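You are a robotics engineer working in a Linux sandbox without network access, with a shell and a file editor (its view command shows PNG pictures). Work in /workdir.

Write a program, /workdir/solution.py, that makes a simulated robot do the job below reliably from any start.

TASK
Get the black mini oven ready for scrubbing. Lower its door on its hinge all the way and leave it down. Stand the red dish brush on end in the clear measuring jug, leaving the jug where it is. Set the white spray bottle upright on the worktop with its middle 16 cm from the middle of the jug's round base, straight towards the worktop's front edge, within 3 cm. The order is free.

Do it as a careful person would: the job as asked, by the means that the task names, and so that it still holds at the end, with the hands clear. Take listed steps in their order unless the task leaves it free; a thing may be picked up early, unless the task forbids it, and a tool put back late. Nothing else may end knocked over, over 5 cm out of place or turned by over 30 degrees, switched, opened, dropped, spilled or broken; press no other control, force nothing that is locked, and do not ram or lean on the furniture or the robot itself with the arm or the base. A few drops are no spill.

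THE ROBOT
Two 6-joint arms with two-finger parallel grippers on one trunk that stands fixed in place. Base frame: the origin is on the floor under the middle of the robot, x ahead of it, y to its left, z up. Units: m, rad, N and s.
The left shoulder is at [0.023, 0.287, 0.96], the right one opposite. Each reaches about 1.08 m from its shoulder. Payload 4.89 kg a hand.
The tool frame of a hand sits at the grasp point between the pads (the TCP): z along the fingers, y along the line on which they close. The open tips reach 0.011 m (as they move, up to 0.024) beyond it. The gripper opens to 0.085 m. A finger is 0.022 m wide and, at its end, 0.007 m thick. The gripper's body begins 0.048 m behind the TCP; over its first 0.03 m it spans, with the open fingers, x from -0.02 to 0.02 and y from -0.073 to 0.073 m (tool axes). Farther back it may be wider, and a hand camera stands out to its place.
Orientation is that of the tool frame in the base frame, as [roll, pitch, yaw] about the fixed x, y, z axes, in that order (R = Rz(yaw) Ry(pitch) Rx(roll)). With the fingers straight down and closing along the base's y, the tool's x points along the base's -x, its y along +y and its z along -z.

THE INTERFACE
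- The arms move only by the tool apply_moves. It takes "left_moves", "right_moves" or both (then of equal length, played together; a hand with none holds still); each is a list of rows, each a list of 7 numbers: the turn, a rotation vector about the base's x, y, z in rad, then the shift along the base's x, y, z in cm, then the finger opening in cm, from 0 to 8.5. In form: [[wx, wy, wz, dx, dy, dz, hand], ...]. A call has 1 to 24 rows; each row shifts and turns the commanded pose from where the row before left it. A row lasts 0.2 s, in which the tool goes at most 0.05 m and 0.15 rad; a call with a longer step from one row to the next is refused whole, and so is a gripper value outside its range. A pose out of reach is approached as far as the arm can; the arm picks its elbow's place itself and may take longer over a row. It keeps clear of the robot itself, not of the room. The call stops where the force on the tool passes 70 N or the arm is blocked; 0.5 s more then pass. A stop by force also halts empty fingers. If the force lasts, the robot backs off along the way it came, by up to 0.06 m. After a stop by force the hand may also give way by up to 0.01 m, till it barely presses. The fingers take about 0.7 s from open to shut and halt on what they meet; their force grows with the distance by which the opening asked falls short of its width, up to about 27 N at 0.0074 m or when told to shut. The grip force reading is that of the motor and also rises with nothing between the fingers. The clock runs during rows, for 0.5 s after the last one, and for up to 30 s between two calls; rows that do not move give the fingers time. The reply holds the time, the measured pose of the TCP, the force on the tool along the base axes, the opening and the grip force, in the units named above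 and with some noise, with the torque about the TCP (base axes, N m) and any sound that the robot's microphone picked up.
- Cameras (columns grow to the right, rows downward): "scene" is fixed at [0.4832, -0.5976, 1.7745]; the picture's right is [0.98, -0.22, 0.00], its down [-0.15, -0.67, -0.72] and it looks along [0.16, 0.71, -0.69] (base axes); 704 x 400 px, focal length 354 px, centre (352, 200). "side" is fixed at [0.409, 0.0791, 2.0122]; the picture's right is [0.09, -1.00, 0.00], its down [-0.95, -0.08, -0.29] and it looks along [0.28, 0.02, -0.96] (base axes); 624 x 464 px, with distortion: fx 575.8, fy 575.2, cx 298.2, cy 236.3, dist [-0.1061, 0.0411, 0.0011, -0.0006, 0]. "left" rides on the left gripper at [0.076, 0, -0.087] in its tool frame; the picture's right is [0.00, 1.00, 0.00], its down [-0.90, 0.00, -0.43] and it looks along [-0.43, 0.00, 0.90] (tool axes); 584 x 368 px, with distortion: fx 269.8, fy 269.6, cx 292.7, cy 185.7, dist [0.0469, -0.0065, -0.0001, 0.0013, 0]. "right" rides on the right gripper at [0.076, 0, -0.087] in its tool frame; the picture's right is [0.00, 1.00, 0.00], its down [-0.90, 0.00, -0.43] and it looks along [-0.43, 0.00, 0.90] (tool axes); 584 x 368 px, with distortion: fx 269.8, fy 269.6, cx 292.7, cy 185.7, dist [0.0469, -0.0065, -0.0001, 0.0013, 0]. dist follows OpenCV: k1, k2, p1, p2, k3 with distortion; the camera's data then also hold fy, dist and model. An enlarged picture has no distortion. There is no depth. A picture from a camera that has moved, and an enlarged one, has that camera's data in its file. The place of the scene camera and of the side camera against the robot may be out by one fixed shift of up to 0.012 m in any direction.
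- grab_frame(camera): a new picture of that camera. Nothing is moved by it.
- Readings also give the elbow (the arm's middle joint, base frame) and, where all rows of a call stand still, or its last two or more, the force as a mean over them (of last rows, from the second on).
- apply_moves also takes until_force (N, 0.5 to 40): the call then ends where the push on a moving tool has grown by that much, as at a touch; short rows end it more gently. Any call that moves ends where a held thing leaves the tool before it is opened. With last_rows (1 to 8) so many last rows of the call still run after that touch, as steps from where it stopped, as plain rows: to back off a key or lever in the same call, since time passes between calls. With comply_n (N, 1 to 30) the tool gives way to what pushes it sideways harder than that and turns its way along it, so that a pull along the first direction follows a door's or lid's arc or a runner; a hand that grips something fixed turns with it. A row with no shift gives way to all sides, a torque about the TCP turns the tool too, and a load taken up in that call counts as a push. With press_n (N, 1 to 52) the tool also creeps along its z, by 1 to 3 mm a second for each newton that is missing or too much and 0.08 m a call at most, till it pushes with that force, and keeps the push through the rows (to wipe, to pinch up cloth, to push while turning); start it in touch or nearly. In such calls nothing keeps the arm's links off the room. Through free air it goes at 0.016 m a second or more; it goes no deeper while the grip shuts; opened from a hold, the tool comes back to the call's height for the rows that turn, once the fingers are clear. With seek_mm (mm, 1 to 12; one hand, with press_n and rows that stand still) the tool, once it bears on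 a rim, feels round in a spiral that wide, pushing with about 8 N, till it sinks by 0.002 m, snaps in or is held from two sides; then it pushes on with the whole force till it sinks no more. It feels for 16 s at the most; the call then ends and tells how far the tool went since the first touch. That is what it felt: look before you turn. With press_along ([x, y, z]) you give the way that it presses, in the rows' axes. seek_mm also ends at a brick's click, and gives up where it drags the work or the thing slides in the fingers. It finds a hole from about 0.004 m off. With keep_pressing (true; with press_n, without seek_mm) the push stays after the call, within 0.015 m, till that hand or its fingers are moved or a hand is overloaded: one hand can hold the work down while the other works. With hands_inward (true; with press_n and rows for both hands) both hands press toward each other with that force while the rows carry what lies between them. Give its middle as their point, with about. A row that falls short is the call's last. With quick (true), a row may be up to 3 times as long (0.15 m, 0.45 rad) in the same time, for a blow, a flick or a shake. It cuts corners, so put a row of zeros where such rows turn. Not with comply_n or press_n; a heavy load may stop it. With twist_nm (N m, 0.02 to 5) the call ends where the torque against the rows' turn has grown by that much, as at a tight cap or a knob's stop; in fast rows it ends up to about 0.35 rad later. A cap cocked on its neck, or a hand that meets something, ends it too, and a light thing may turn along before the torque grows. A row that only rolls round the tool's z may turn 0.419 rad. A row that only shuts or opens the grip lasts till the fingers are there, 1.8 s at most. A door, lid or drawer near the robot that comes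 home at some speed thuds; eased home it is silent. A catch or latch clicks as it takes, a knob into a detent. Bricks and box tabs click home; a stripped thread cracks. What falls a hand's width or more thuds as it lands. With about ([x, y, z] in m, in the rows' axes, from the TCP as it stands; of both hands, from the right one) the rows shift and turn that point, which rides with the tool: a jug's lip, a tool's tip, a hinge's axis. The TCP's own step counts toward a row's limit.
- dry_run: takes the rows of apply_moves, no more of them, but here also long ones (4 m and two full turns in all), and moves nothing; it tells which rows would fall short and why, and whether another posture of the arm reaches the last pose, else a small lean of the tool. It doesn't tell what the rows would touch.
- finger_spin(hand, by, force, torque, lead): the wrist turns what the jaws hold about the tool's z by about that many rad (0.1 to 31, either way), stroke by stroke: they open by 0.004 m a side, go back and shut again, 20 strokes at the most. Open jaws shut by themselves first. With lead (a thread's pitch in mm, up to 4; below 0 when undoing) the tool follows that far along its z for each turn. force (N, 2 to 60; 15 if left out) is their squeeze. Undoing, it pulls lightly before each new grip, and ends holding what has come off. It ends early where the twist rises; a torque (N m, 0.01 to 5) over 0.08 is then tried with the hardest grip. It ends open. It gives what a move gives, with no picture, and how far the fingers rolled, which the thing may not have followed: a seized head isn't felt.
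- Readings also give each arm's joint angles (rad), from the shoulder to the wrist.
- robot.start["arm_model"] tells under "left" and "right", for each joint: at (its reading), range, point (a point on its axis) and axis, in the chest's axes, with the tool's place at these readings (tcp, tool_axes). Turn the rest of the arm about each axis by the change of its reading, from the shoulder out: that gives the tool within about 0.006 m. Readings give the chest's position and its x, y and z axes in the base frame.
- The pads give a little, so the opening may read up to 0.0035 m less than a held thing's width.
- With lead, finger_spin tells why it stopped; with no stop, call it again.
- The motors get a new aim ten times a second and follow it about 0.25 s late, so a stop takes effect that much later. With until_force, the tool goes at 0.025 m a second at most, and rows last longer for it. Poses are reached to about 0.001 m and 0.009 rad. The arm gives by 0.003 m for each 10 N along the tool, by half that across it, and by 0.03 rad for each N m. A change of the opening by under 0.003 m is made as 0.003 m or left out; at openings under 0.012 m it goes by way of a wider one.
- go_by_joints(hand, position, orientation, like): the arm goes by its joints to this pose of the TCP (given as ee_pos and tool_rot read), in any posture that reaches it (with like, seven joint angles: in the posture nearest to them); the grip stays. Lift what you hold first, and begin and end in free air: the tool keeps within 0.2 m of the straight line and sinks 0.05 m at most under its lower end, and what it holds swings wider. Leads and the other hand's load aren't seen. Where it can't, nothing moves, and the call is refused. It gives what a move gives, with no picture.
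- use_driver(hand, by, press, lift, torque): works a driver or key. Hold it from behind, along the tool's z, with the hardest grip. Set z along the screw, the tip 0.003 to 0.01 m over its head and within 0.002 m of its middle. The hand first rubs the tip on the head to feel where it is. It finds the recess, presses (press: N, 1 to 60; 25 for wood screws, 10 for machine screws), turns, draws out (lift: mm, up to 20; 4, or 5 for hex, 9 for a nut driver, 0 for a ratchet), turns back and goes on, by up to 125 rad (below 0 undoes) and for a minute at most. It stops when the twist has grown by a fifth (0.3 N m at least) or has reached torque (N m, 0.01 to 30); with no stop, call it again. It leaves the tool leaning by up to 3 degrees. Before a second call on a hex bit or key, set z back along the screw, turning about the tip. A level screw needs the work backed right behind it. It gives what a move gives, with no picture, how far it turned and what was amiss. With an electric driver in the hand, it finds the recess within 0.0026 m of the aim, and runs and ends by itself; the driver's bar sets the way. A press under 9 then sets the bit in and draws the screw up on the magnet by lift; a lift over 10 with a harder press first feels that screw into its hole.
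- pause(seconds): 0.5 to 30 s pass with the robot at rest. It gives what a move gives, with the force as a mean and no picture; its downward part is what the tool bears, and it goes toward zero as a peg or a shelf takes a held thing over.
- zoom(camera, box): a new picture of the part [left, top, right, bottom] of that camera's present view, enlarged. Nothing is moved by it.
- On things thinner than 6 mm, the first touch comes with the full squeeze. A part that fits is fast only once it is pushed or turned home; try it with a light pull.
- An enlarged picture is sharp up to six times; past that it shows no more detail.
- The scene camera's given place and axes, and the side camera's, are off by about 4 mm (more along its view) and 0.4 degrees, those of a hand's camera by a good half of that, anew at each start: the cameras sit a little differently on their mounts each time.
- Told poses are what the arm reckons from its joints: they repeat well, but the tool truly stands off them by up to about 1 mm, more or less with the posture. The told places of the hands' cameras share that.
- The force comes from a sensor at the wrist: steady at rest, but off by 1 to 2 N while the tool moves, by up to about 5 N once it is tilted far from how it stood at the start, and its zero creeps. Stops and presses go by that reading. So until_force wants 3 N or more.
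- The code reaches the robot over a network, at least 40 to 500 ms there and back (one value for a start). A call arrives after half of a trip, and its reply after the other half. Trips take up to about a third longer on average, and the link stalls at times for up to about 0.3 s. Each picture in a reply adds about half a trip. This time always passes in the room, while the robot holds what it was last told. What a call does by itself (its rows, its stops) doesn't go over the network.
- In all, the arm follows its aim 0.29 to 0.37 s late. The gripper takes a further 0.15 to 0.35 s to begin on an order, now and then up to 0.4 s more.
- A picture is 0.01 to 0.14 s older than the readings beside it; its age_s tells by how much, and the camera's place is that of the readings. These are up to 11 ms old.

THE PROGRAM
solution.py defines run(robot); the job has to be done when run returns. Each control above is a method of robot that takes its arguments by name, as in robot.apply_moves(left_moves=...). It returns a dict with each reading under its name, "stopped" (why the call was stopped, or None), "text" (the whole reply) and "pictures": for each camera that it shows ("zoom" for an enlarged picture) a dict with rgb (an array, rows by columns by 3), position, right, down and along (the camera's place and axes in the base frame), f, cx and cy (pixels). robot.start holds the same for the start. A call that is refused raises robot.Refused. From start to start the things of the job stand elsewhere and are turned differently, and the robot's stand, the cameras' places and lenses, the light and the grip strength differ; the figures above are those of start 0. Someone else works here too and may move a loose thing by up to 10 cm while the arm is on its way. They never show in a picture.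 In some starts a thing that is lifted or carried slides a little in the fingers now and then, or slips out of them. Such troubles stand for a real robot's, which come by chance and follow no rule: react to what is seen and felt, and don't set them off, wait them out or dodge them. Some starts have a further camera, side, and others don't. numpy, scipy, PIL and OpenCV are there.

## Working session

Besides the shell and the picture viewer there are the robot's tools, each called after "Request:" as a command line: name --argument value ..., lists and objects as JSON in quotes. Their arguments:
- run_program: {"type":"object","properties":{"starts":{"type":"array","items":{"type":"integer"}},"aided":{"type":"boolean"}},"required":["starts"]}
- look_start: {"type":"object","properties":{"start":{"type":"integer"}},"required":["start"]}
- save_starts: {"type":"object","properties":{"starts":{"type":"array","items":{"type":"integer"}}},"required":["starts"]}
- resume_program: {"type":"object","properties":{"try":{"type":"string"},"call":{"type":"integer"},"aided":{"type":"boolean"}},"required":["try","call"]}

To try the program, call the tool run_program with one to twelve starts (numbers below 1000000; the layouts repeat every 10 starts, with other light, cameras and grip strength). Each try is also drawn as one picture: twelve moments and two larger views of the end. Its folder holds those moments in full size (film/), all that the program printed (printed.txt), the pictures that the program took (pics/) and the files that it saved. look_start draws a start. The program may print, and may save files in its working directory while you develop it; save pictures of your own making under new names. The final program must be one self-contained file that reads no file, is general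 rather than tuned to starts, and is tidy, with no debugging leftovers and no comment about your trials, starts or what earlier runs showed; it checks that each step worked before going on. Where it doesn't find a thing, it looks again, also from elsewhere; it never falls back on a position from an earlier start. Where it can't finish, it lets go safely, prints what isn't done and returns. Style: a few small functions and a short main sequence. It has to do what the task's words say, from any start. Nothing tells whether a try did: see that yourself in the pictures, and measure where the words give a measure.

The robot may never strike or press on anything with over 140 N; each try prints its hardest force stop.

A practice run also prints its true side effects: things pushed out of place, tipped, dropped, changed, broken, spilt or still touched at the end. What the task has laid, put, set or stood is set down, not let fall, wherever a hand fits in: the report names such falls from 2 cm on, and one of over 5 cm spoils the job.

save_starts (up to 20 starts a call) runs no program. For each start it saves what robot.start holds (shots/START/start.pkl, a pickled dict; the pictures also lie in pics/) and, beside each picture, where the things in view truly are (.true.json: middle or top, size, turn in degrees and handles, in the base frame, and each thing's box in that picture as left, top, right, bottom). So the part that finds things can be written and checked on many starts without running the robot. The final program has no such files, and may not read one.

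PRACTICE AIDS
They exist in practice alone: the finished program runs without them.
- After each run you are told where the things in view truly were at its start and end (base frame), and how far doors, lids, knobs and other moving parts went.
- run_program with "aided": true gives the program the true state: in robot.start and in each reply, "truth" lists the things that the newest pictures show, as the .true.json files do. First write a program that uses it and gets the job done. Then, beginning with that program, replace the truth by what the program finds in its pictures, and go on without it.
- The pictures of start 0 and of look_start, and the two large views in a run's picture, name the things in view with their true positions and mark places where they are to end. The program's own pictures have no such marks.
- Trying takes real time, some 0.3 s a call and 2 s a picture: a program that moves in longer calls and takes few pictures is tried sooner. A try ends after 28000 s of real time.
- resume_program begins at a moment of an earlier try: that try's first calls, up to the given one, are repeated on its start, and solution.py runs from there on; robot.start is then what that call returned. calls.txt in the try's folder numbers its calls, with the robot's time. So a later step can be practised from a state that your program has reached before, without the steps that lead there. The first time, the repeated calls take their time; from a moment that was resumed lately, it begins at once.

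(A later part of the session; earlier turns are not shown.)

```bash
cd /workdir && ls -la . src tmp runs && cat src/a_base.py
```

```text
.:
total 60
drwxr-xr-x  8 agent agent  4096 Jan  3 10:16 .
drwxr-xr-x 22 root  root   4096 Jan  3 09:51 ..
drwxr-xr-x  2 agent agent  4096 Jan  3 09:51 pics
drwxr-xr-x 13 agent agent  4096 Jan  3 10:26 runs
drwxr-xr-x 22 agent agent  4096 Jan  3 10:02 shots
-rw-r--r--  1 agent agent 26832 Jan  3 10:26 solution.py
drwxr-xr-x  2 agent agent  4096 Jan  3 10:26 src
drwxr-xr-x  3 agent agent  4096 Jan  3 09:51 start0
drwxr-xr-x  2 agent agent  4096 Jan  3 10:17 tmp

runs:
total 52
drwxr-xr-x 13 agent agent 4096 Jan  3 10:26 .
drwxr-xr-x  8 agent agent 4096 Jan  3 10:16 ..
drwxr-xr-x  4 agent agent 4096 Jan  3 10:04 002_start0
drwxr-xr-x  4 agent agent 4096 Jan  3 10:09 003_start0
drwxr-xr-x  4 agent agent 4096 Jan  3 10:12 004_start3
drwxr-xr-x  4 agent agent 4096 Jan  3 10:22 005_start0
drwxr-xr-x  4 agent agent 4096 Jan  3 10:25 006_start0
drwxr-xr-x  4 agent agent 4096 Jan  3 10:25 006_start3
drwxr-xr-x  4 agent agent 4096 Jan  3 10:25 006_start5
drwxr-xr-x  4 agent agent 4096 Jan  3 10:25 006_start6
drwxr-xr-x  4 agent agent 4096 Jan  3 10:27 007_start0
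drwxr-xr-x  4 agent agent 4096 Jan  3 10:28 007_start3
drwxr-xr-x  4 agent agent 4096 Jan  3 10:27 007_start6

src:
total 52
drwxr-xr-x 2 agent agent  4096 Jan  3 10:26 .
drwxr-xr-x 8 agent agent  4096 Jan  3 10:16 ..
-rw-r--r-- 1 agent agent  5343 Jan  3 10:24 a_base.py
-rw-r--r-- 1 agent agent  4713 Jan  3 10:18 aided.py
-rw-r--r-- 1 agent agent 11368 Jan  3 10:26 b_plan.py
-rw-r--r-- 1 agent agent  7261 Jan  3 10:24 d_steps.py
-rw-r--r-- 1 agent agent   328 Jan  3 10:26 dbg.py
-rw-r--r-- 1 agent agent  2532 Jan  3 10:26 exp.py

tmp:
total 15372
drwxr-xr-x 2 agent agent    4096 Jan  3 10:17 .
drwxr-xr-x 8 agent agent    4096 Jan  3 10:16 ..
-rw-r--r-- 1 agent agent     944 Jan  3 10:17 fake.py
-rw-r--r-- 1 agent agent    2255 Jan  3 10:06 lib.py
-rw-r--r-- 1 agent agent   16950 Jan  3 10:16 m.py
-rw-r--r-- 1 agent agent    1323 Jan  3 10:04 motion.py
-rw-r--r-- 1 agent agent 2437829 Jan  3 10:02 right_a.png
-rw-r--r-- 1 agent agent 2856011 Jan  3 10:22 s.png
-rw-r--r-- 1 agent agent 2638636 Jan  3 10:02 scene_a.png
-rw-r--r-- 1 agent agent 2640544 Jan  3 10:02 scene_b.png
-rw-r--r-- 1 agent agent     835 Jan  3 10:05 sheet.py
-rw-r--r-- 1 agent agent 2509391 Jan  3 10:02 side_a.png
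-rw-r--r-- 1 agent agent 2595863 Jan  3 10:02 side_b.png
-rw-r--r-- 1 agent agent     415 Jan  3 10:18 t1.py
"""Get the mini oven ready: brush into the jug, bottle in front of the jug, oven door down.

Things are found by matching their shapes against the pictures. Moves are planned against a
model of the kitchen and both arms. Poses are 4 x 4 matrices in the robot's base frame.
"""
from itertools import product

import cv2
import numpy as np
from scipy.spatial.transform import Rotation

X, Y, Z = np.eye(3)
WORKTOP = 0.91


class Trouble(Exception):
    """A step did not work out."""


# ---------------------------------------------------------------- poses

def shift(offset):
    offset = np.asarray(offset, float)
    pose = np.tile(np.eye(4), offset.shape[:-1] + (1, 1))
    pose[..., :3, 3] = offset
    return pose


def spin(rotvec):
    rotvec = np.asarray(rotvec, float)
    pose = np.tile(np.eye(4), rotvec.shape[:-1] + (1, 1))
    matrices = Rotation.from_rotvec(rotvec.reshape(-1, 3)).as_matrix()
    pose[..., :3, :3] = matrices.reshape(rotvec.shape + (3,))
    return pose


def turn(axis, degrees):
    return spin(np.radians(degrees)[..., None] * axis)


def about(point, change):
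    return shift(point) @ change @ shift(-np.asarray(point))


def place(pose):
    return pose[..., :3, 3]


def carry(pose, points):
    """Points given in the frame of a pose, in the base frame."""
    return np.asarray(points) @ np.swapaxes(pose[..., :3, :3], -1, -2) + place(pose)[..., None, :]


def norm(vectors):
    return np.sqrt((vectors * vectors).sum(-1))


def unit(vectors):
    return vectors / (norm(vectors)[..., None] + 1e-12)


def difference(start, end):
    """The turn, as a rotation vector, and the shift from one pose to another."""
    matrices = end[..., :3, :3] @ np.swapaxes(start[..., :3, :3], -1, -2)
    rotvec = Rotation.from_matrix(matrices.reshape(-1, 3, 3)).as_rotvec()
    return rotvec.reshape(matrices.shape[:-1]), place(end) - place(start)


def between(start, end, shares):
    """Poses at these shares of the straight way; they form the last axis before the matrix."""
    rotvec, step = difference(start, end)
    shares = np.asarray(shares)[..., None]
    poses = spin(shares * rotvec[..., None, :]) @ start[..., None, :, :]
    poses[..., :3, 3] = place(start)[..., None, :] + shares * step[..., None, :]
    return poses


def pointing(heading, dip, roll=0.0):
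    """Fingers along a compass heading, dipping below the level, with the camera underneath."""
    return turn(Z, heading) @ turn(Y, 90.0 + dip) @ turn(Z, roll)


def backed(pose, distance):
    return pose @ shift([0, 0, -distance])


def raised(pose, height):
    return shift([0, 0, height]) @ pose


# ---------------------------------------------------------------- shapes

def chain(start, end, radius, count):
    """Balls (x, y, z, radius) in a row."""
    return np.linspace([*start, radius], [*end, radius], count)


def moved(pose, balls):
    centres = carry(pose, balls[:, :3])
    return np.concatenate([centres, np.broadcast_to(balls[:, 3:], centres.shape[:-1] + (1,))], -1)


# The kitchen's frame lies on the floor under the middle of the door's hinge, x towards the wall.
FRONT_EDGE = -0.23
HINGE = np.array([0.0, 0.0, 0.932])
BAR = np.array([-0.044, 0.0425, 1.148])
BAR_HALF_LENGTH, BAR_RADIUS = 0.12, 0.006
DOOR_DOWN = 82.7
WORKTOP_BOX = ((FRONT_EDGE, -2, 0), (1, 3, WORKTOP))
KITCHEN_BOXES = [
    ((-0.255, -2, 0), (1, -0.35, 0.87)),             # drawer handles
    ((0.33, -2, 0), (1, 3, 3)),                      # back wall with its socket
    ((-1, -2, 0), (1, -1.01, 3)),                    # end wall
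    ((-0.01, -2, 1.465), (1, 3, 3)),                 # wall cupboards with their handles
    ((-0.008, -0.217, 0), (0.33, 0.217, 1.178)),     # oven
    ((-0.03, -0.21, 0.97), (0, -0.155, 1.13)),       # its dials
    ((0.05, -1.01, 0), (0.33, -0.72, 1.02)),         # fruit bowl
    ((-0.16, 0.27, 0), (0.33, 1, 1.03)),             # mortar and dishes
]
BAR_BOX = ((-0.051, -0.08, 1.14), (0, 0.165, 1.156))
OPEN_DOOR_BOX = ((-0.245, -0.145, 0), (0, 0.217, 0.972))
STAND_BOXES = [((-0.2, -0.56, 0), (0.18, 0.56, 0.80)), ((-0.07, -0.03, 0), (0.01, 0.03, 1.7))]

# The brush lies along x with its head ahead and its bristles down; the frame is its middle.
BRUSH = np.array([
    [-0.115, 0, -0.012, 0.0105], [-0.095, 0, -0.010, 0.0115], [-0.075, 0, -0.008, 0.0118],
    [-0.055, 0, -0.006, 0.0118], [-0.035, 0, -0.004, 0.0112], [-0.015, 0, -0.002, 0.0100],
    [0.005, 0, 0.001, 0.0088], [0.025, 0, 0.004, 0.0082], [0.045, 0, 0.007, 0.0082],
    [0.065, 0, 0.010, 0.0088], [0.100, 0, 0.002, 0.0250]])
BRUSH_HEAD = np.array([0.100, 0, 0.002])
BRUSH_REST = 0.0195

# The bottle's frame is the middle of its base, with the nozzle towards x.
BOTTLE = np.vstack(
    [chain((-0.024, 0, z), (0.024, 0, z), 0.029, 3) for z in (0.029, 0.068, 0.107)]
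    + [chain((-0.042, y, 0.01), (0.042, y, 0.01), 0.01, 3) for y in (-0.016, 0.016)]
    + [chain((-0.011, 0, 0.138), (0.011, 0, 0.138), 0.025, 2),
       chain((0, 0, 0.165), (0, 0, 0.22), 0.018, 3),
       chain((-0.026, 0, 0.252), (0.044, 0, 0.254), 0.019, 4),
       [[0.041, 0, 0.21, 0.012]]])
BOTTLE_NECK = np.array([0.0, 0.0, 0.195])
BOTTLE_GOAL = 0.16

# The jug's frame is the middle of its base, with the handle towards x.
JUG_HEIGHT, JUG_BASE_RADIUS, JUG_RIM_RADIUS = 0.145, 0.050, 0.060
JUG_HANDLE_BOX = ((-0.072, -0.014, 0.03), (0.104, 0.014, JUG_HEIGHT))
```

```bash
cd /workdir && cat src/b_plan.py
```

```text
# ---------------------------------------------------------------- the arms and the room

UPPER_ARM, FOREARM, WRIST_OFFSET, WRIST_LINK, TOOL_LENGTH = 0.425, 0.392, 0.134, 0.100, 0.242


def gripper_balls(opening):
    half = opening / 2
    tip = 0.023 - 0.012 * (opening / 0.085) ** 3
    elbow = 0.053 + 0.16 * opening
    finger = np.array([
        [0.005, half + 0.005, tip - 0.006, 0.006], [0.004, half + 0.007, tip - 0.021, 0.007],
        [0.004, half + 0.018, tip - 0.050, 0.012], [0.0, half / 2 + 0.012 + elbow / 2, tip - 0.072, 0.013],
        [0.0, elbow, tip - 0.094, 0.013]])
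    mirrored = [finger * [x, y, 1, 1] for x, y in product((1, -1), repeat=2)]
    body = [[0, -0.018, -0.072, 0.026], [0, 0.018, -0.072, 0.026], [-0.042, 0, -0.102, 0.024],
            [0.082, 0, -0.100, 0.022], [0.05, 0, -0.118, 0.012]]
    return np.unique(np.vstack(mirrored + [body, chain((0, 0, -0.125), (0, 0, -0.265), 0.044, 5)]) + 0.0, axis=0)


def arm_balls(base, poses):
    """Balls round the upper arm and round the rest of the arm, and whether the poses are in reach."""
    side = -np.sign(base[1])
    along = poses[..., :3, 2]
    wrist = place(poses) - TOOL_LENGTH * along
    out = wrist - base
    radius = np.maximum(norm(out[..., :2]), WRIST_OFFSET)
    heading = np.arctan2(out[..., 1], out[..., 0]) - side * np.arcsin(WRIST_OFFSET / radius)
    ahead = np.cos(heading)[..., None] * X + np.sin(heading)[..., None] * Y
    across = np.cross(Z, ahead)
    link = np.cross(along, across)
    bend, link = norm(link), unit(link)
    knee = wrist - WRIST_LINK * link
    far, high = ((knee - base) * ahead).sum(-1), knee[..., 2] - base[2]
    span = np.hypot(far, high)
    cosine = (UPPER_ARM ** 2 + span ** 2 - FOREARM ** 2) / (2 * UPPER_ARM * span)
    lift = np.arctan2(high, far) + np.arccos(np.clip(cosine, -1, 1))
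    elbow = base + UPPER_ARM * (np.cos(lift)[..., None] * ahead + np.sin(lift)[..., None] * Z)
    pitch = (np.arctan2(far - UPPER_ARM * np.cos(lift), high - UPPER_ARM * np.sin(lift)) % (2 * np.pi)
             + np.arctan2(link[..., 2], (link * ahead).sum(-1)))
    roll = np.arctan2((link * poses[..., :3, 1]).sum(-1), -(link * poses[..., :3, 0]).sum(-1))
    reached = (span > 0.19) & (span < 0.802) & (bend > 0.35) & (abs(roll) < 3.01) & (pitch > -0.3) & (pitch < 4.65)

    def rod(start, end, size, count):
        centres = np.linspace(start, end, count, axis=-2)
        return np.concatenate([centres, np.full(centres.shape[:-1] + (1,), size)], -1)

    aside = side * across
    upper = [rod(base + 0.14 * aside, elbow + 0.14 * aside, 0.064, 7), rod(base + 0 * aside, base - 0.08 * Z + 0 * aside, 0.07, 2)]
    lower = [rod(elbow, knee - 0.127 * aside, 0.055, 7), rod(knee - 0.15 * aside, knee - 0.06 * aside, 0.046, 2),
             rod(knee - 0.025 * link, knee + 0.04 * link, 0.046, 2)]
    return np.concatenate(upper, -2), np.concatenate(lower, -2), reached


def ball_gap(balls, others):
    """The least gap between two sets of balls."""
    a, b = balls[..., :3], others[..., :3]
    squares = (a * a).sum(-1)[..., None] + (b * b).sum(-1)[..., None, :] - 2 * a @ np.swapaxes(b, -1, -2)
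    return (np.sqrt(abs(squares)) - balls[..., 3:] - others[..., None, :, 3]).min((-1, -2))


def box_gap(balls, frame, boxes):
    """The least gap between balls and boxes that are given by two corners in a frame."""
    local = np.moveaxis((balls[..., :3] - place(frame)) @ frame[:3, :3], -1, 0).astype(np.float32, order="C")
    gap = np.inf
    for low, high in boxes:
        x, y, z = (np.maximum(lo - axis, axis - hi) for lo, hi, axis in zip(low, high, local))
        outside = np.sqrt(np.maximum(x, 0) ** 2 + np.maximum(y, 0) ** 2 + np.maximum(z, 0) ** 2)
        gap = np.minimum(gap, outside + np.minimum(np.maximum(np.maximum(x, y), z), 0))
    return (gap - balls[..., 3]).min(-1)


def jug_gap(balls, jug):
    beside = norm(balls[..., :2] - place(jug)[:2]) - JUG_RIM_RADIUS
    above = balls[..., 2] - WORKTOP - JUG_HEIGHT
    body = np.hypot(np.maximum(beside, 0), np.maximum(above, 0)) + np.minimum(np.maximum(beside, above), 0)
    return np.minimum((body - balls[..., 3]).min(-1), box_gap(balls, jug, [JUG_HANDLE_BOX]))


class Room:
    """What is known of the kitchen: the poses of the things, and whether the door is down."""

    def __init__(self):
        self.kitchen = None
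        self.things = {}
        self.door_down = False

    def gap(self, balls, ignore=()):
        boxes = KITCHEN_BOXES + [WORKTOP_BOX] * ("worktop" not in ignore)
        if "door" not in ignore:
            boxes = boxes + [OPEN_DOOR_BOX if self.door_down else BAR_BOX]
        gap = box_gap(balls, self.kitchen, boxes)
        for name, pose in self.things.items():
            if name not in ignore:
                found = jug_gap(balls, pose) if name == "jug" else ball_gap(balls, moved(pose, SHAPES[name]))
                gap = np.minimum(gap, found)
        return gap


SHAPES = {"brush": BRUSH, "bottle": BOTTLE}


class Hand:
    """One arm: its readings, its straight moves, and routes that keep clear of everything."""

    def __init__(self, robot, side, room):
        self.robot, self.side, self.room = robot, side, room
        self.base = np.add(robot.start["chest position"], robot.start["arm_model"][side]["point"][0])
        self.other = None
        self.opening = 0.085
        self.load = None
        self.note(robot.start)

    def note(self, reply):
        rotvec = Rotation.from_euler("xyz", reply[f"{self.side}_tool_rot"]).as_rotvec()
        self.pose = shift(reply[f"{self.side}_ee_pos"]) @ spin(rotvec)
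        self.gap = reply[f"{self.side}_finger_gap"]
        self.force = np.array(reply[f"{self.side}_ft_force"])
        self.reply = reply
        return reply

    def rows(self, poses, step):
        rows, last = [], self.pose
        for pose in poses:
            rotvec, offset = difference(last, pose)
            count = int(np.ceil(max(norm(offset) / step, norm(rotvec) / min(0.14, 5 * step), 1e-6)))
            rows += [[*(rotvec / count).tolist(), *(100 * offset / count).tolist(), 100 * self.opening]] * count
            last = pose
        return rows

    def move(self, *poses, step=0.04, **options):
        """Go straight through these poses. Returns why the arm stopped early, or None."""
        rows = self.rows(poses, step)
        for first in range(0, len(rows), 24):
            reply = self.note(self.robot.apply_moves(**{f"{self.side}_moves": rows[first:first + 24]}, **options))
            log("move", self.side, place(self.pose), "gap", self.gap, "F", self.force, str(reply["stopped"])[:90], sounds(reply))
            if reply["stopped"]:
                return reply["stopped"]
        return None

    def fingers(self, opening):
        self.opening = opening
        self.note(self.robot.apply_moves(**{f"{self.side}_moves": [[0] * 6 + [100 * opening]] * 3}))
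        log("fingers", self.side, opening, "gap", self.gap, "F", self.force, self.reply["stopped"], sounds(self.reply))

    def balls(self):
        upper, lower, _ = arm_balls(self.base, self.pose)
        return np.vstack([upper, lower, moved(self.pose, gripper_balls(self.opening))])

    def clearance(self, poses, opening=None, load=None, ignore=()):
        """How far arm and load stay from everything in these poses; negative where out of reach."""
        upper, lower, reached = arm_balls(self.base, poses)
        hand = moved(poses, gripper_balls(self.opening if opening is None else opening))
        outer = np.concatenate([lower, hand], -2)
        whole = np.concatenate([upper, outer], -2)
        body = np.minimum.reduce([ball_gap(whole, self.other.balls()) - 0.02, ball_gap(hand, upper) - 0.01,
                                  ball_gap(hand[..., hand[(0,) * (hand.ndim - 2)][:, 3] < 0.03, :], lower[..., :7, :]),
                                  box_gap(outer, np.eye(4), STAND_BOXES) - 0.01])
        gap = np.minimum(body, self.room.gap(whole, ignore))
        if "worktop" in ignore:
            gap = np.minimum(gap, box_gap(outer[..., outer[(0,) * (outer.ndim - 2)][:, 3] > 0.015, :], self.room.kitchen, [WORKTOP_BOX]))
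        if load is not None:
            held = moved(poses, load)
            floor = box_gap(held, self.room.kitchen, [WORKTOP_BOX]) * 2.5
            gap = np.minimum.reduce([gap, floor, self.room.gap(held, (*ignore, "worktop"))])
        return np.where(reached, gap, np.minimum(gap, 0) - 0.05)

    def route(self, goal):
        """Corner poses of a short way to the goal that keeps clear and carries a load low."""
        random = np.random.default_rng(0)
        ends = self.clearance(np.array([self.pose, goal]), load=self.load)
        spread = np.array([0.12, 0.12, 0.09, 0.25, 50.0])
        best, best_cost, best_gap = np.array([[0, 0, 0, 1 / 3, 0], [0, 0, 0, 2 / 3, 0]]), np.inf, -1
        for scale in (0, 1, 0.6, 1, 0.35, 0.2, 0.1, 2, 1, 0.5, 0.25):
            tries = best + scale * spread * random.normal(size=(90 if scale else 1, 2, 5)) * random.random((90 if scale else 1, 1, 5))
            corners = self.corners(goal, tries)
            costs, gaps = self.judge(corners)
            if costs.min() < best_cost:
                pick = costs.argmin()
                best, best_cost, best_gap, way = tries[pick], costs[pick], gaps[pick], corners[pick]
            if scale == 0 and best_gap > min(0.035, ends.min() - 0.002) > 0:
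                return [goal]
            if scale == 0.1 and best_gap > min(0.012, ends.min() - 0.003):
                break
        log("route", "ends", ends, "gap", best_gap, "cost", best_cost, best.ravel())
        if best_gap < min(0.006, ends[0] - 0.003):
            raise Trouble("no clear way for the arm")
        return list(way[1:])

    def corners(self, goal, tries):
        """Ways with two corners, each off the straight way by x, y, z, share and a turn."""
        straight = between(self.pose, goal, np.clip(tries[..., 3], 0, 1))
        corners = turn(Z, tries[..., 4]) @ straight
        corners[..., :3, 3] = place(straight) + tries[..., :3]
        ends = np.broadcast_to([self.pose, goal], corners.shape)
        return np.concatenate([ends[:, :1], corners, ends[:, 1:]], 1)

    def judge(self, corners):
        poses = between(corners[:, :-1], corners[:, 1:], np.linspace(0, 1, 15))
        rotvec, step = difference(corners[:, :-1], corners[:, 1:])
        lengths = norm(step) + 0.15 * norm(rotvec)
        gaps = self.clearance(poses, load=self.load)
        weight = 1 + 8 * (np.maximum(0.04 - gaps, 0) / 0.03) ** 2
        if self.load is not None:
            held = moved(poses, self.load)
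            inward = (held[..., :3].mean(-2) - place(self.room.kitchen)) @ self.room.kitchen[:3, 0] - FRONT_EDGE
            weight += 12 * ((held[..., 2] - held[..., 3]).min(-1) - WORKTOP).clip(0) + 60 * (0.1 - inward).clip(0)
        least = gaps.min((1, 2))
        return (lengths * weight.mean(-1)).sum(-1) + 100 * (0.008 - least).clip(0), least

    def travel(self, goal):
        """Go to a pose by a clear route."""
        for corner in self.route(goal):
            stopped = self.move(corner, step=0.04 if self.load is None else 0.025)
            if stopped:
                raise Trouble(f"the {self.side} arm was stopped: {stopped}")
        if norm(place(self.pose) - place(goal)) > 0.01:
            raise Trouble(f"the {self.side} arm fell short")
```

```bash
cd /workdir && cat src/d_steps.py src/dbg.py src/aided.py
```

```text
# ---------------------------------------------------------------- choosing grips and goals

def best_pose(hand, poses, preference=0.0, enough=0.035, **options):
    """Of rows of poses, the number of the row with the most room, and that room."""
    gaps = hand.clearance(poses, **options).reshape(len(poses), -1).min(-1)
    pick = (np.minimum(gaps, enough) - preference - (gaps < 0.004)).argmax()
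    return pick, gaps[pick]


def lying_grips(thing, choices):
    """Tool poses over a lying thing: (point in its frame, tilt along it, tilt across it, roll)."""
    heading = np.degrees(np.arctan2(thing[1, 0], thing[0, 0]))
    tips = np.array([[x, y, 0.023] for x, y in product((-0.011, 0.011), (-0.022, 0.022))])
    grips = []
    for point, tilt, lean, roll in choices:
        grip = shift(carry(thing, [point])[0]) @ turn(Z, heading) @ turn(X, lean) @ pointing(180, 90 + tilt, roll)
        too_deep = max(0.0, WORKTOP + 0.003 - carry(grip, tips)[:, 2].min())
        grips.append(backed(grip, too_deep / -grip[2, 2]))
    return np.array(grips)


def insertions(room):
    """Ways to stand the brush in the jug: its poses over the rim, on the floor and leaning."""
    jug = place(room.things["jug"])
    away = jug - place(room.things["bottle"]) if "bottle" in room.things else -Y
    away = 90 * np.sign(away @ room.kitchen[:3, 1]) + np.degrees(np.arctan2(*room.kitchen[1::-1, 0]))
    ways, preference = [], []
    for heading, lean in product(range(-60, 76, 15), (0, -35, 35)):
        towards = turn(Z, away + lean)[:3, 0]
        upright = turn(Z, heading + 180) @ turn(Y, 90) @ shift(-BRUSH_HEAD)
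        ways.append([shift(jug + [0, 0, height + 0.029]) @ turn(np.cross(Z, towards), slant) @ upright
                     for height, slant in ((JUG_HEIGHT + 0.025, 10), (0, 10), (0, 21))])
        preference.append(4e-5 * abs(heading - 10) + 4e-5 * abs(lean))
    return np.array(ways), np.array(preference)


def plan_insertion(hand, grip):
    """The best way into the jug with this grip (a tool pose in the brush's frame), and its room."""
    ways, preference = insertions(hand.room)
    tools = ways @ grip
    tools = np.concatenate([tools, backed(tools[:, 2:], 0.07)], 1)
    pick, gap = best_pose(hand, tools, preference, enough=0.025, opening=0.04, ignore=("brush",))
    return tools[pick], gap


def plan_brush_grip(hand, brush):
    """The best tool pose for taking the brush such that it can go on into the jug, or None."""
    choices = [(BRUSH[i, :3] - [0.008, 0, 0], tilt, lean, roll)
               for i, tilt, lean, roll in product((2, 3), (0, 15, 28, 40), (0, -12, 12), (0, 180))]
    grips = lying_grips(brush, choices)
    poses = np.stack([grips, backed(grips, 0.04), backed(grips, 0.09), raised(grips, 0.05)], 1)
    gaps = hand.clearance(poses, BRUSH_OPENING, ignore=("brush", "worktop")).min(-1)
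    best, best_score = None, -np.inf
    for grip, gap, (_, tilt, lean, roll) in zip(grips, gaps, choices):
        if gap > 0.006:
            room_in_jug = plan_insertion(hand, np.linalg.inv(brush) @ grip)[1]
            score = min(gap, 0.03) + min(room_in_jug, 0.025) - 8e-4 * abs(lean) - 1e-4 * abs(tilt - 20) - 4e-5 * roll
            if room_in_jug > 0.006 and score > best_score:
                best, best_score = grip, score
                note = (gap, room_in_jug, _, tilt, lean, roll)
    log("brush grip", *(note if best is not None else [None]))
    return best


def plan_bottle_grip(hand, bottle):
    """The best tool pose for taking the standing bottle by its neck, under the trigger."""
    headings, dips, rolls = np.array(list(product(range(-60, 76, 5), (10, 15, 20, 25), (0, 180))), float).T
    grips = backed(shift(carry(bottle, [BOTTLE_NECK])[0]) @ pointing(headings, dips, rolls), 0.007)
    poses = np.stack([backed(grips, distance) for distance in (0, 0.015, 0.03, 0.06, 0.09)] + [raised(grips, 0.025)], 1)
    top = box_gap(moved(poses[:, :5], gripper_balls(BOTTLE_OPENING)), bottle, BOTTLE_TOP_BOXES).min(-1)
    preference = 3 * (0.006 - top).clip(0) + (top < 0) + 5e-5 * abs(headings - 20) + 1e-4 * abs(dips - 20) + 4e-5 * rolls
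    pick, gap = best_pose(hand, poses, preference, enough=0.03, opening=BOTTLE_OPENING, ignore=("bottle",))
    log("bottle grip", headings[pick], dips[pick], rolls[pick], gap, top[pick])
    if gap < 0.004 or top[pick] < 0:
        raise Trouble("no room to take the bottle")
    return grips[pick]


def bottle_goal(room):
    return place(room.things["jug"]) - BOTTLE_GOAL * room.kitchen[:3, 0]


def plan_setting_down(hand, grip, spot):
    """The best tool pose for standing the held bottle on a spot, turned no more than needed."""
    now = hand.pose @ np.linalg.inv(grip)
    turns = np.arange(-180, 180, 10.0)
    tools = shift(spot) @ turn(Z, np.degrees(np.arctan2(now[1, 0], now[0, 0])) + turns) @ grip
    poses = np.stack([tools, raised(tools, 0.025), backed(tools, 0.09)], 1)
    pick, gap = best_pose(hand, poses, 1e-4 * abs(turns), opening=BOTTLE_OPENING, ignore=("bottle",))
    log("set down", turns[pick], gap)
    if gap < 0.004:
        raise Trouble("no room to set the bottle down")
    return tools[pick]


def door_poses(kitchen, angles, along, skew, roll):
    """Tool poses with the door's bar between the fingertips; the hand levels out as the door sinks."""
    angles = np.asarray(angles, float)
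    bars = carry(about(HINGE, turn(Y, -angles)), [BAR + [0, along, 0]])[..., 0, :]
    dips = np.interp(angles, (0, 75), (DOOR_DIP_START, DOOR_DIP_END))
    return backed(kitchen @ shift(bars) @ turn(Y, dips) @ turn(Z, skew) @ pointing(0, 0, roll), 0.008)


def plan_door(hand):
    """Where along the bar, how skewed and how rolled this hand lowers the door best, and its room."""
    choices = list(product((0, -0.035, -0.07), (0, 10, 20, 30), (90, -90)))
    poses = np.array([door_poses(hand.room.kitchen, np.linspace(0, 78, 9), *choice) for choice in choices])
    poses = np.concatenate([poses, backed(poses[:, :1], 0.08), backed(poses[:, -1:], 0.04)], 1)
    preference = np.array([0.05 * abs(along) + 6e-4 * skew for along, skew, _ in choices])
    pick, gap = best_pose(hand, poses, preference, enough=0.02, opening=0.02, ignore=("door", "worktop"))
    log("door plan", hand.side, choices[pick], gap)
    return choices[pick], gap


BRUSH_OPENING, BOTTLE_OPENING = 0.05, 0.046
BOTTLE_TOP_BOXES = [((-0.041, -0.015, 0.23), (0.059, 0.015, 0.27)), ((0.033, -0.007, 0.198), (0.047, 0.007, 0.24))]
DOOR_DIP_START, DOOR_DIP_END = 42, 13


def viewpoint(eye, target, roll=0.0):
    """The tool pose that puts the hand's camera at eye, looking at target."""
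    ray = unit(np.subtract(target, eye))
    pose = pointing(np.degrees(np.arctan2(ray[1], ray[0])), np.degrees(np.arcsin(-ray[2])) + 25.5)
    return shift(eye) @ pose @ shift([-0.076, 0, 0.087])


def look_from(hand, eye, target):
    """Bring the hand's camera as near to eye as there is room for, looking at target."""
    offsets = np.array(list(product((0.04, 0, -0.04, -0.08, -0.14), (0, -0.06, 0.06, -0.12, 0.12), (0, -0.04, -0.08, -0.12, 0.05))))
    poses = np.array([viewpoint(eye + offset, target) for offset in offsets])
    pick, gap = best_pose(hand, poses, 0.05 * norm(offsets), enough=0.04)
    log("look", offsets[pick], gap)
    hand.travel(poses[pick])


import time
np.set_printoptions(precision=3, suppress=True, linewidth=200)
def log(*a):
    with open("log.txt", "a") as f:
        print(*[round(float(x), 4) if isinstance(x, (float, np.floating)) else x for x in a], file=f)
def sounds(reply):
    return [l for l in reply["text"].split("\n") if l.startswith("heard")] or ""


def truth(robot, reply, store={}):
    for t in reply.get("truth", []):
        store[t["name"]] = t
    return store

def snap(robot, room, tag, *cams):
    import json
    for cam in cams:
        r = robot.grab_frame(camera=cam); T = truth(robot, r)
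        log("snap", tag, cam, [(t["name"][:9], t.get("centre", t.get("top")), t.get("yaw", t.get("now")), t.get("tilt")) for t in r["truth"] if t["name"] in ("dish brush", "spray bottle", "mini oven door")])
    b = T["dish brush"]; room.things["brush"] = shift(b["centre"]) @ turn(Z, b["yaw"])
    b = T["spray bottle"]; room.things["bottle"] = shift([*b["centre"][:2], WORKTOP]) @ turn(Z, b["yaw"] + 180) @ shift([-0.003, 0, 0])
    b = T["jug"]; room.things["jug"] = shift([*b["top"][:2], WORKTOP]) @ turn(Z, b["yaw"])

def run(robot):
    room = Room(); R = Hand(robot, "right", room); L = Hand(robot, "left", room); R.other, L.other = L, R
    T = truth(robot, robot.start); room.kitchen = K = shift([*T["mini oven door"]["pivot"][:2], 0])
    k = lambda *p: carry(K, [p])[0]
    L.move(shift([0.36, 0.36, 1.30]) @ pointing(0, 62)); R.move(shift([0.38, -0.12, 1.30]) @ pointing(0, 62))
    snap(robot, room, "first", "left", "right")
    look_from(L, k(-0.33, 0.04, 1.36), k(0, 0.04, 1.08)); snap(robot, room, "oven", "left")
    L.travel(shift([0.33, 0.72, 1.28]) @ pointing(20, 70))
    for y, ty in ((-0.15, -0.2), (-0.58, -0.5)):
        look_from(R, k(-0.29, y, 1.37), k(0.03, ty, WORKTOP)); snap(robot, room, "survey", "right")
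    # brush
    grip = plan_brush_grip(R, room.things["brush"])
    R.opening = BRUSH_OPENING
    R.travel(backed(grip, 0.09)); snap(robot, room, "prebrush", "right")
    R.move(backed(grip, 0.03), step=0.02); R.move(grip, step=0.01, until_force=6)
    R.fingers(0)
    brush = room.things.pop("brush"); held = np.linalg.inv(R.pose) @ brush; R.load = moved(held, BRUSH)
    R.move(raised(R.pose, 0.04), step=0.015)
    way, gap = plan_insertion(R, np.linalg.inv(held))
    R.travel(way[0]); snap(robot, room, "entry", "right", "scene"); room.things.pop("brush")
    R.move(raised(way[1], 0.03), step=0.02); R.move(raised(way[1], -0.02), step=0.004, until_force=3)
    log("floor", place(R.pose) - place(way[1]))
    dz = place(R.pose)[2] - place(way[1])[2] + 0.001
    R.move(raised(way[2], dz), step=0.008); snap(robot, room, "leaned", "scene")
    R.fingers(0.04); R.load = None; R.move(backed(R.pose, 0.07), step=0.02)
    snap(robot, room, "released", "right", "scene")
    room.things["brush"] = way[2] @ held
    brush = room.things["brush"]
    # bottle
    R.opening = BOTTLE_OPENING
    grip = plan_bottle_grip(R, room.things["bottle"])
    R.travel(backed(grip, 0.09)); snap(robot, room, "prebottle", "right"); room.things["brush"] = brush
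    R.move(backed(grip, 0.04), step=0.02); R.move(grip, step=0.01, until_force=5)
    R.fingers(0)
    bottle = room.things.pop("bottle"); held = np.linalg.inv(R.pose) @ bottle; R.load = moved(held, BOTTLE)
    R.move(raised(R.pose, 0.02), step=0.008); snap(robot, room, "lifted", "right"); room.things.pop("bottle"); room.things["brush"] = brush
    down = plan_setting_down(R, np.linalg.inv(held), bottle_goal(room))
    R.travel(raised(down, 0.02)); snap(robot, room, "over", "right"); room.things["brush"] = brush
    R.move(raised(down, -0.015), step=0.003, until_force=5); log("floor", place(R.pose) - place(down))
    R.fingers(BOTTLE_OPENING); R.load = None; R.move(backed(R.pose, 0.09), step=0.015)
    snap(robot, room, "set", "right"); room.things["brush"] = brush
    look_from(R, k(-0.33, -0.62, 1.37), k(0.03, -0.5, WORKTOP)); snap(robot, room, "check", "right"); room.things["brush"] = brush
    # door
    plans = [(plan_door(h), h) for h in (L, R)]
    (choice, gap), H = plans[0] if plans[0][0][1] > 0.008 else plans[1]
    H.opening = 0.04
    arc = lambda a: door_poses(K, a, *choice)
    H.travel(backed(arc(0), 0.08)); snap(robot, room, "prebar", H.side); room.things["brush"] = brush
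    rows = H.rows(arc(np.linspace(0, 78, 14)), 0.2)
    log(robot.dry_run(**{f"{H.side}_moves": rows})["text"])
    H.move(arc(0), step=0.01, until_force=6); H.fingers(0); H.fingers(0.018)
    for a in range(0, 72, 18):
        H.move(*arc(np.linspace(a, a + 18, 7)[1:]), step=0.015)
    snap(robot, room, "72", "scene")
    H.move(*arc(np.arange(73, 84, 1.0)), step=0.005, until_force=4); snap(robot, room, "touch", "scene")
    robot.zoom(camera="side", box=[0, 0, 624, 464])
    H.move(shift(-0.03 * K[:3, 0]) @ H.pose, step=0.002); snap(robot, room, "out", "scene")
    H.move(backed(H.pose, 0.02), step=0.01)
    room.door_down = True; room.things["brush"] = brush
    look_from(H, k(-0.4, 0.0, 1.33), k(-0.1, 0.04, 0.95)); snap(robot, room, "end", H.side)
```

```bash
cd /workdir && cat tmp/lib.py tmp/sheet.py tmp/fake.py tmp/t1.py src/exp.py; cat shots/0/pics/000_scene.true.json 2>/dev/null | head -100; ls shots/0 shots/0/pics
```

```text
import pickle,json,glob,numpy as np,cv2
def load(s):
    d=pickle.load(open(f'/workdir/shots/{s}/start.pkl','rb'))
    th={}
    for f in glob.glob(f'/workdir/shots/{s}/pics/*.true.json'):
        for t in json.load(open(f))['things']: th[t['name']]=t
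    return d,th
def K(c): return np.array([[c['f'],0,c['cx']],[0,c.get('fy',c['f']),c['cy']],[0,0,1.]])
def Rm(c): return np.array([c['right'],c['down'],c['along']],float)
def proj(c,P):
    P=np.atleast_2d(np.array(P,float)); q=(P-np.array(c['position']))@Rm(c).T
    return cv2.projectPoints(q,np.zeros(3),np.zeros(3),K(c),np.array(c.get('dist',[0]*5),float))[0].reshape(-1,2)
def ray(c,uv):
    n=cv2.undistortPoints(np.array(uv,float).reshape(-1,1,2),K(c),np.array(c.get('dist',[0]*5),float)).reshape(-1,2)
    r=np.c_[n,np.ones(len(n))]@Rm(c); return r/np.linalg.norm(r,axis=1)[:,None]
def onz(c,uv,z):
    r=ray(c,uv); p=np.array(c['position']); return p+r*((z-p[2])/r[:,2])[:,None]
def onx(c,uv,x):
    r=ray(c,uv); p=np.array(c['position']); return p+r*((x-p[0])/r[:,0])[:,None]
def tri(obs):
    A=np.zeros((3,3));b=np.zeros(3)
    for p,r in obs:
        M=np.eye(3)-np.outer(r,r);A+=M;b+=M@p
    X=np.linalg.solve(A,b); return X,[round(float(np.linalg.norm(np.cross(X-p,r))),4) for p,r in obs]
def loadpic(path):
    c=json.load(open(path.replace('.png','.json'))); c['rgb']=cv2.imread(path)[:,:,::-1].copy(); return c
def ortho(c,o,ea,eb,ra,rb,res=0.0005,grid=0.02):
    a=np.arange(ra[0],ra[1],res); b=np.arange(rb[1],rb[0],-res)
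    A,B=np.meshgrid(a,b); P=np.array(o)+A[...,None]*np.array(ea)+B[...,None]*np.array(eb)
    uv=proj(c,P.reshape(-1,3)).reshape(*A.shape,2).astype(np.float32)
    im=cv2.remap(np.ascontiguousarray(c['rgb'][:,:,::-1]),uv[...,0],uv[...,1],cv2.INTER_CUBIC)
    if grid:
        ov=im.copy()
        for v in np.arange(np.ceil(ra[0]/grid)*grid,ra[1],grid):
            x=int((v-ra[0])/res); cv2.line(ov,(x,0),(x,len(b)),(0,255,0),1); cv2.putText(im,'%d'%round(v*100),(x,len(b)-4),0,0.35,(0,255,255),1)
        for v in np.arange(np.ceil(rb[0]/grid)*grid,rb[1],grid):
            y=int((rb[1]-v)/res); cv2.line(ov,(0,y),(len(a),y),(0,255,0),1); cv2.putText(im,'%d'%round(v*100),(0,y),0,0.35,(0,255,255),1)
        im=cv2.addWeighted(im,0.8,ov,0.2,0)
    return im
import sys,cv2,numpy as np,os
def sheet(ims,cols,name,labels=None,scale=1.0):
    h=max(i.shape[0] for i in ims); w=max(i.shape[1] for i in ims); out=[]
    for k,i in enumerate(ims):
        c=np.zeros((h,w,3),np.uint8); c[:i.shape[0],:i.shape[1]]=i if i.ndim==3 else i[:,:,None]
        if labels: cv2.putText(c,labels[k],(5,20),0,0.55,(0,255,255),2)
        out.append(c)
    while len(out)%cols: out.append(out[0]*0)
    S=np.vstack([np.hstack(out[i:i+cols]) for i in range(0,len(out),cols)])
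    if scale!=1: S=cv2.resize(S,None,fx=scale,fy=scale,interpolation=cv2.INTER_AREA)
    cv2.imwrite(name,S)
if __name__=='__main__':
    name,cols,scale=sys.argv[1],int(sys.argv[2]),float(sys.argv[3]); fs=sys.argv[4:]
    sheet([cv2.imread(f) for f in fs],cols,name,[f.replace('runs/','').replace('/pics','')[-28:-4] for f in fs],scale)
import sys,pickle,numpy as np
sys.path.insert(0,'/workdir/tmp'); sys.path.insert(0,'/workdir')
from lib import load
from scipy.spatial.transform import Rotation as Rot
class Fake:
    """kinematic stand-in"""
    class Refused(Exception): pass
    def __init__(s,n):
        s.start,s.th=load(n); s.start['truth']=list(s.th.values()); s.s=dict(s.start); s.s['text']=''
    def apply_moves(s,left_moves=None,right_moves=None,**kw):
        for side,rows in (('left',left_moves),('right',right_moves)):
            for r in rows or []:
                assert len(rows)<=24 and np.linalg.norm(r[:3])<=0.15 and np.linalg.norm(r[3:6])<=5
                s.s[side+'_ee_pos']=np.add(s.s[side+'_ee_pos'],np.array(r[3:6])/100)
                s.s[side+'_tool_rot']=(Rot.from_rotvec(r[:3])*Rot.from_euler('xyz',s.s[side+'_tool_rot'])).as_euler('xyz')
        return dict(s.s)
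    def grab_frame(s,**k): return dict(s.s)
    zoom=dry_run=pause=grab_frame
from fake import *
import solution as S, time, traceback
l0=S.log
S.log=lambda *a: l0('  ',*(a if a[0]!='route' else a[:7])) if a[0] not in ('move','fingers','snap','floor','','look') else None
for n in map(int,sys.argv[1:]):
    print('==',n); t=time.time()
    try: S.run(Fake(n))
    except S.Trouble as e: print('TROUBLE',e, traceback.extract_tb(e.__traceback__)[1].line[:70])
    print(round(time.time()-t,1))


def truth(robot, reply, store={}):
    for t in reply.get("truth", []):
        store[t["name"]] = t
    return store

def snap(robot, room, tag, *cams):
    import json
    for cam in cams:
        r = robot.grab_frame(camera=cam); T = truth(robot, r)
        log("snap", tag, cam, [(t["name"][:9], t.get("centre", t.get("top")), t.get("yaw", t.get("now")), t.get("tilt")) for t in r["truth"] if t["name"] in ("dish brush", "spray bottle", "mini oven door")])
    b = T["dish brush"]; room.things["brush"] = shift(b["centre"]) @ turn(Z, b["yaw"])
    b = T["spray bottle"]; room.things["bottle"] = shift([*b["centre"][:2], WORKTOP]) @ turn(Z, b["yaw"] + 180) @ shift([-0.003, 0, 0])
    b = T["jug"]; room.things["jug"] = shift([*b["top"][:2], WORKTOP]) @ turn(Z, b["yaw"])

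def run(robot):
    room = Room(); R = Hand(robot, "right", room); L = Hand(robot, "left", room); R.other, L.other = L, R
    T = truth(robot, robot.start); room.kitchen = K = shift([*T["mini oven door"]["pivot"][:2], 0])
    k = lambda *p: carry(K, [p])[0]
    L.move(shift([0.36, 0.36, 1.30]) @ pointing(0, 62)); R.move(shift([0.38, -0.12, 1.30]) @ pointing(0, 62))
    snap(robot, room, "first", "right")
    L.travel(shift([0.33, 0.72, 1.28]) @ pointing(20, 70))
    R.opening = BOTTLE_OPENING
    grip = plan_bottle_grip(R, room.things["bottle"])
    R.travel(backed(grip, 0.09)); snap(robot, room, "prebottle", "right")
    R.move(backed(grip, 0.04), step=0.02); R.move(grip, step=0.01, until_force=5)
    R.fingers(0)
    bottle = room.things.pop("bottle"); held = np.linalg.inv(R.pose) @ bottle; R.load = moved(held, BOTTLE)
    def state(tag):
        r = robot.grab_frame(camera="right"); b = [t for t in r["truth"] if t["name"] == "spray bottle"]
        if b: log("HELD", tag, np.array(b[0]["centre"]) - carry(R.pose @ held, [[0.003, 0, 0.135]])[0], b[0]["yaw"], b[0]["tilt"], R.gap, R.force[2])
    state("closed")
    R.move(raised(R.pose, 0.04), step=0.008); state("lifted")
    start = R.pose
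    down = plan_setting_down(R, np.linalg.inv(held), bottle_goal(room))
    for goal in (raised(down, 0.04), start, raised(down, 0.04)):
        for c in R.route(goal):
            if R.move(c, step=0.02): state("lost"); return
            state("way")
    R.move(raised(down, -0.015), step=0.004, until_force=5); log("floor", place(R.pose) - place(down)); state("down")
    R.fingers(BOTTLE_OPENING); R.load = None; R.move(shift(-0.07 * unit(R.pose[:3, 2] * [1, 1, 0])) @ R.pose, step=0.01, until_force=3)
    snap(robot, room, "set", "right")
{"time_s": 0.0, "things": [{"name": "mini oven door", "centre": [0.727, 0.309, 1.053], "handles": [[0.683, 0.313, 1.148]], "moves": "turns", "axis": [0.0, -1.0, 0.0], "pivot": [0.727, 0.27, 0.932], "now": -0.0, "shut_open": [0.0, 88.0], "box": [339, 108, 380, 227]}, {"name": "dish brush", "centre": [0.591, -0.17, 0.93], "size": [0.25, 0.05, 0.039], "yaw": 104.0, "tilt": 0, "foot_top_z": [0.91, 0.949], "handles": [[0.607, -0.233, 0.923]], "box": [330, 282, 382, 370]}, {"name": "jug", "top": [0.757, -0.135, 0.914], "size": [0.072, 0.072], "yaw": -90.0}, {"name": "spray bottle", "centre": [0.859, -0.047, 1.045], "size": [0.111, 0.058, 0.27], "yaw": -90.0, "tilt": 0, "foot_top_z": [0.91, 1.18], "box": [422, 189, 460, 283]}, {"name": "mini oven temperature dial", "centre": [0.713, 0.089, 1.102], "handles": [[0.714, 0.089, 1.102]], "moves": "turns", "axis": [1.0, 0.0, 0.0], "pivot": [0.723, 0.089, 1.102], "now": 0.0, "shut_open": [0.0, 270.0], "box": [371, 192, 381, 203]}]}shots/0:
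pics
start.pkl

shots/0/pics:
000_left.json
000_left.png
000_left.true.json
000_right.json
000_right.png
000_right.true.json
000_scene.json
000_scene.png
000_scene.true.json
000_side.json
000_side.png
000_side.true.json
```

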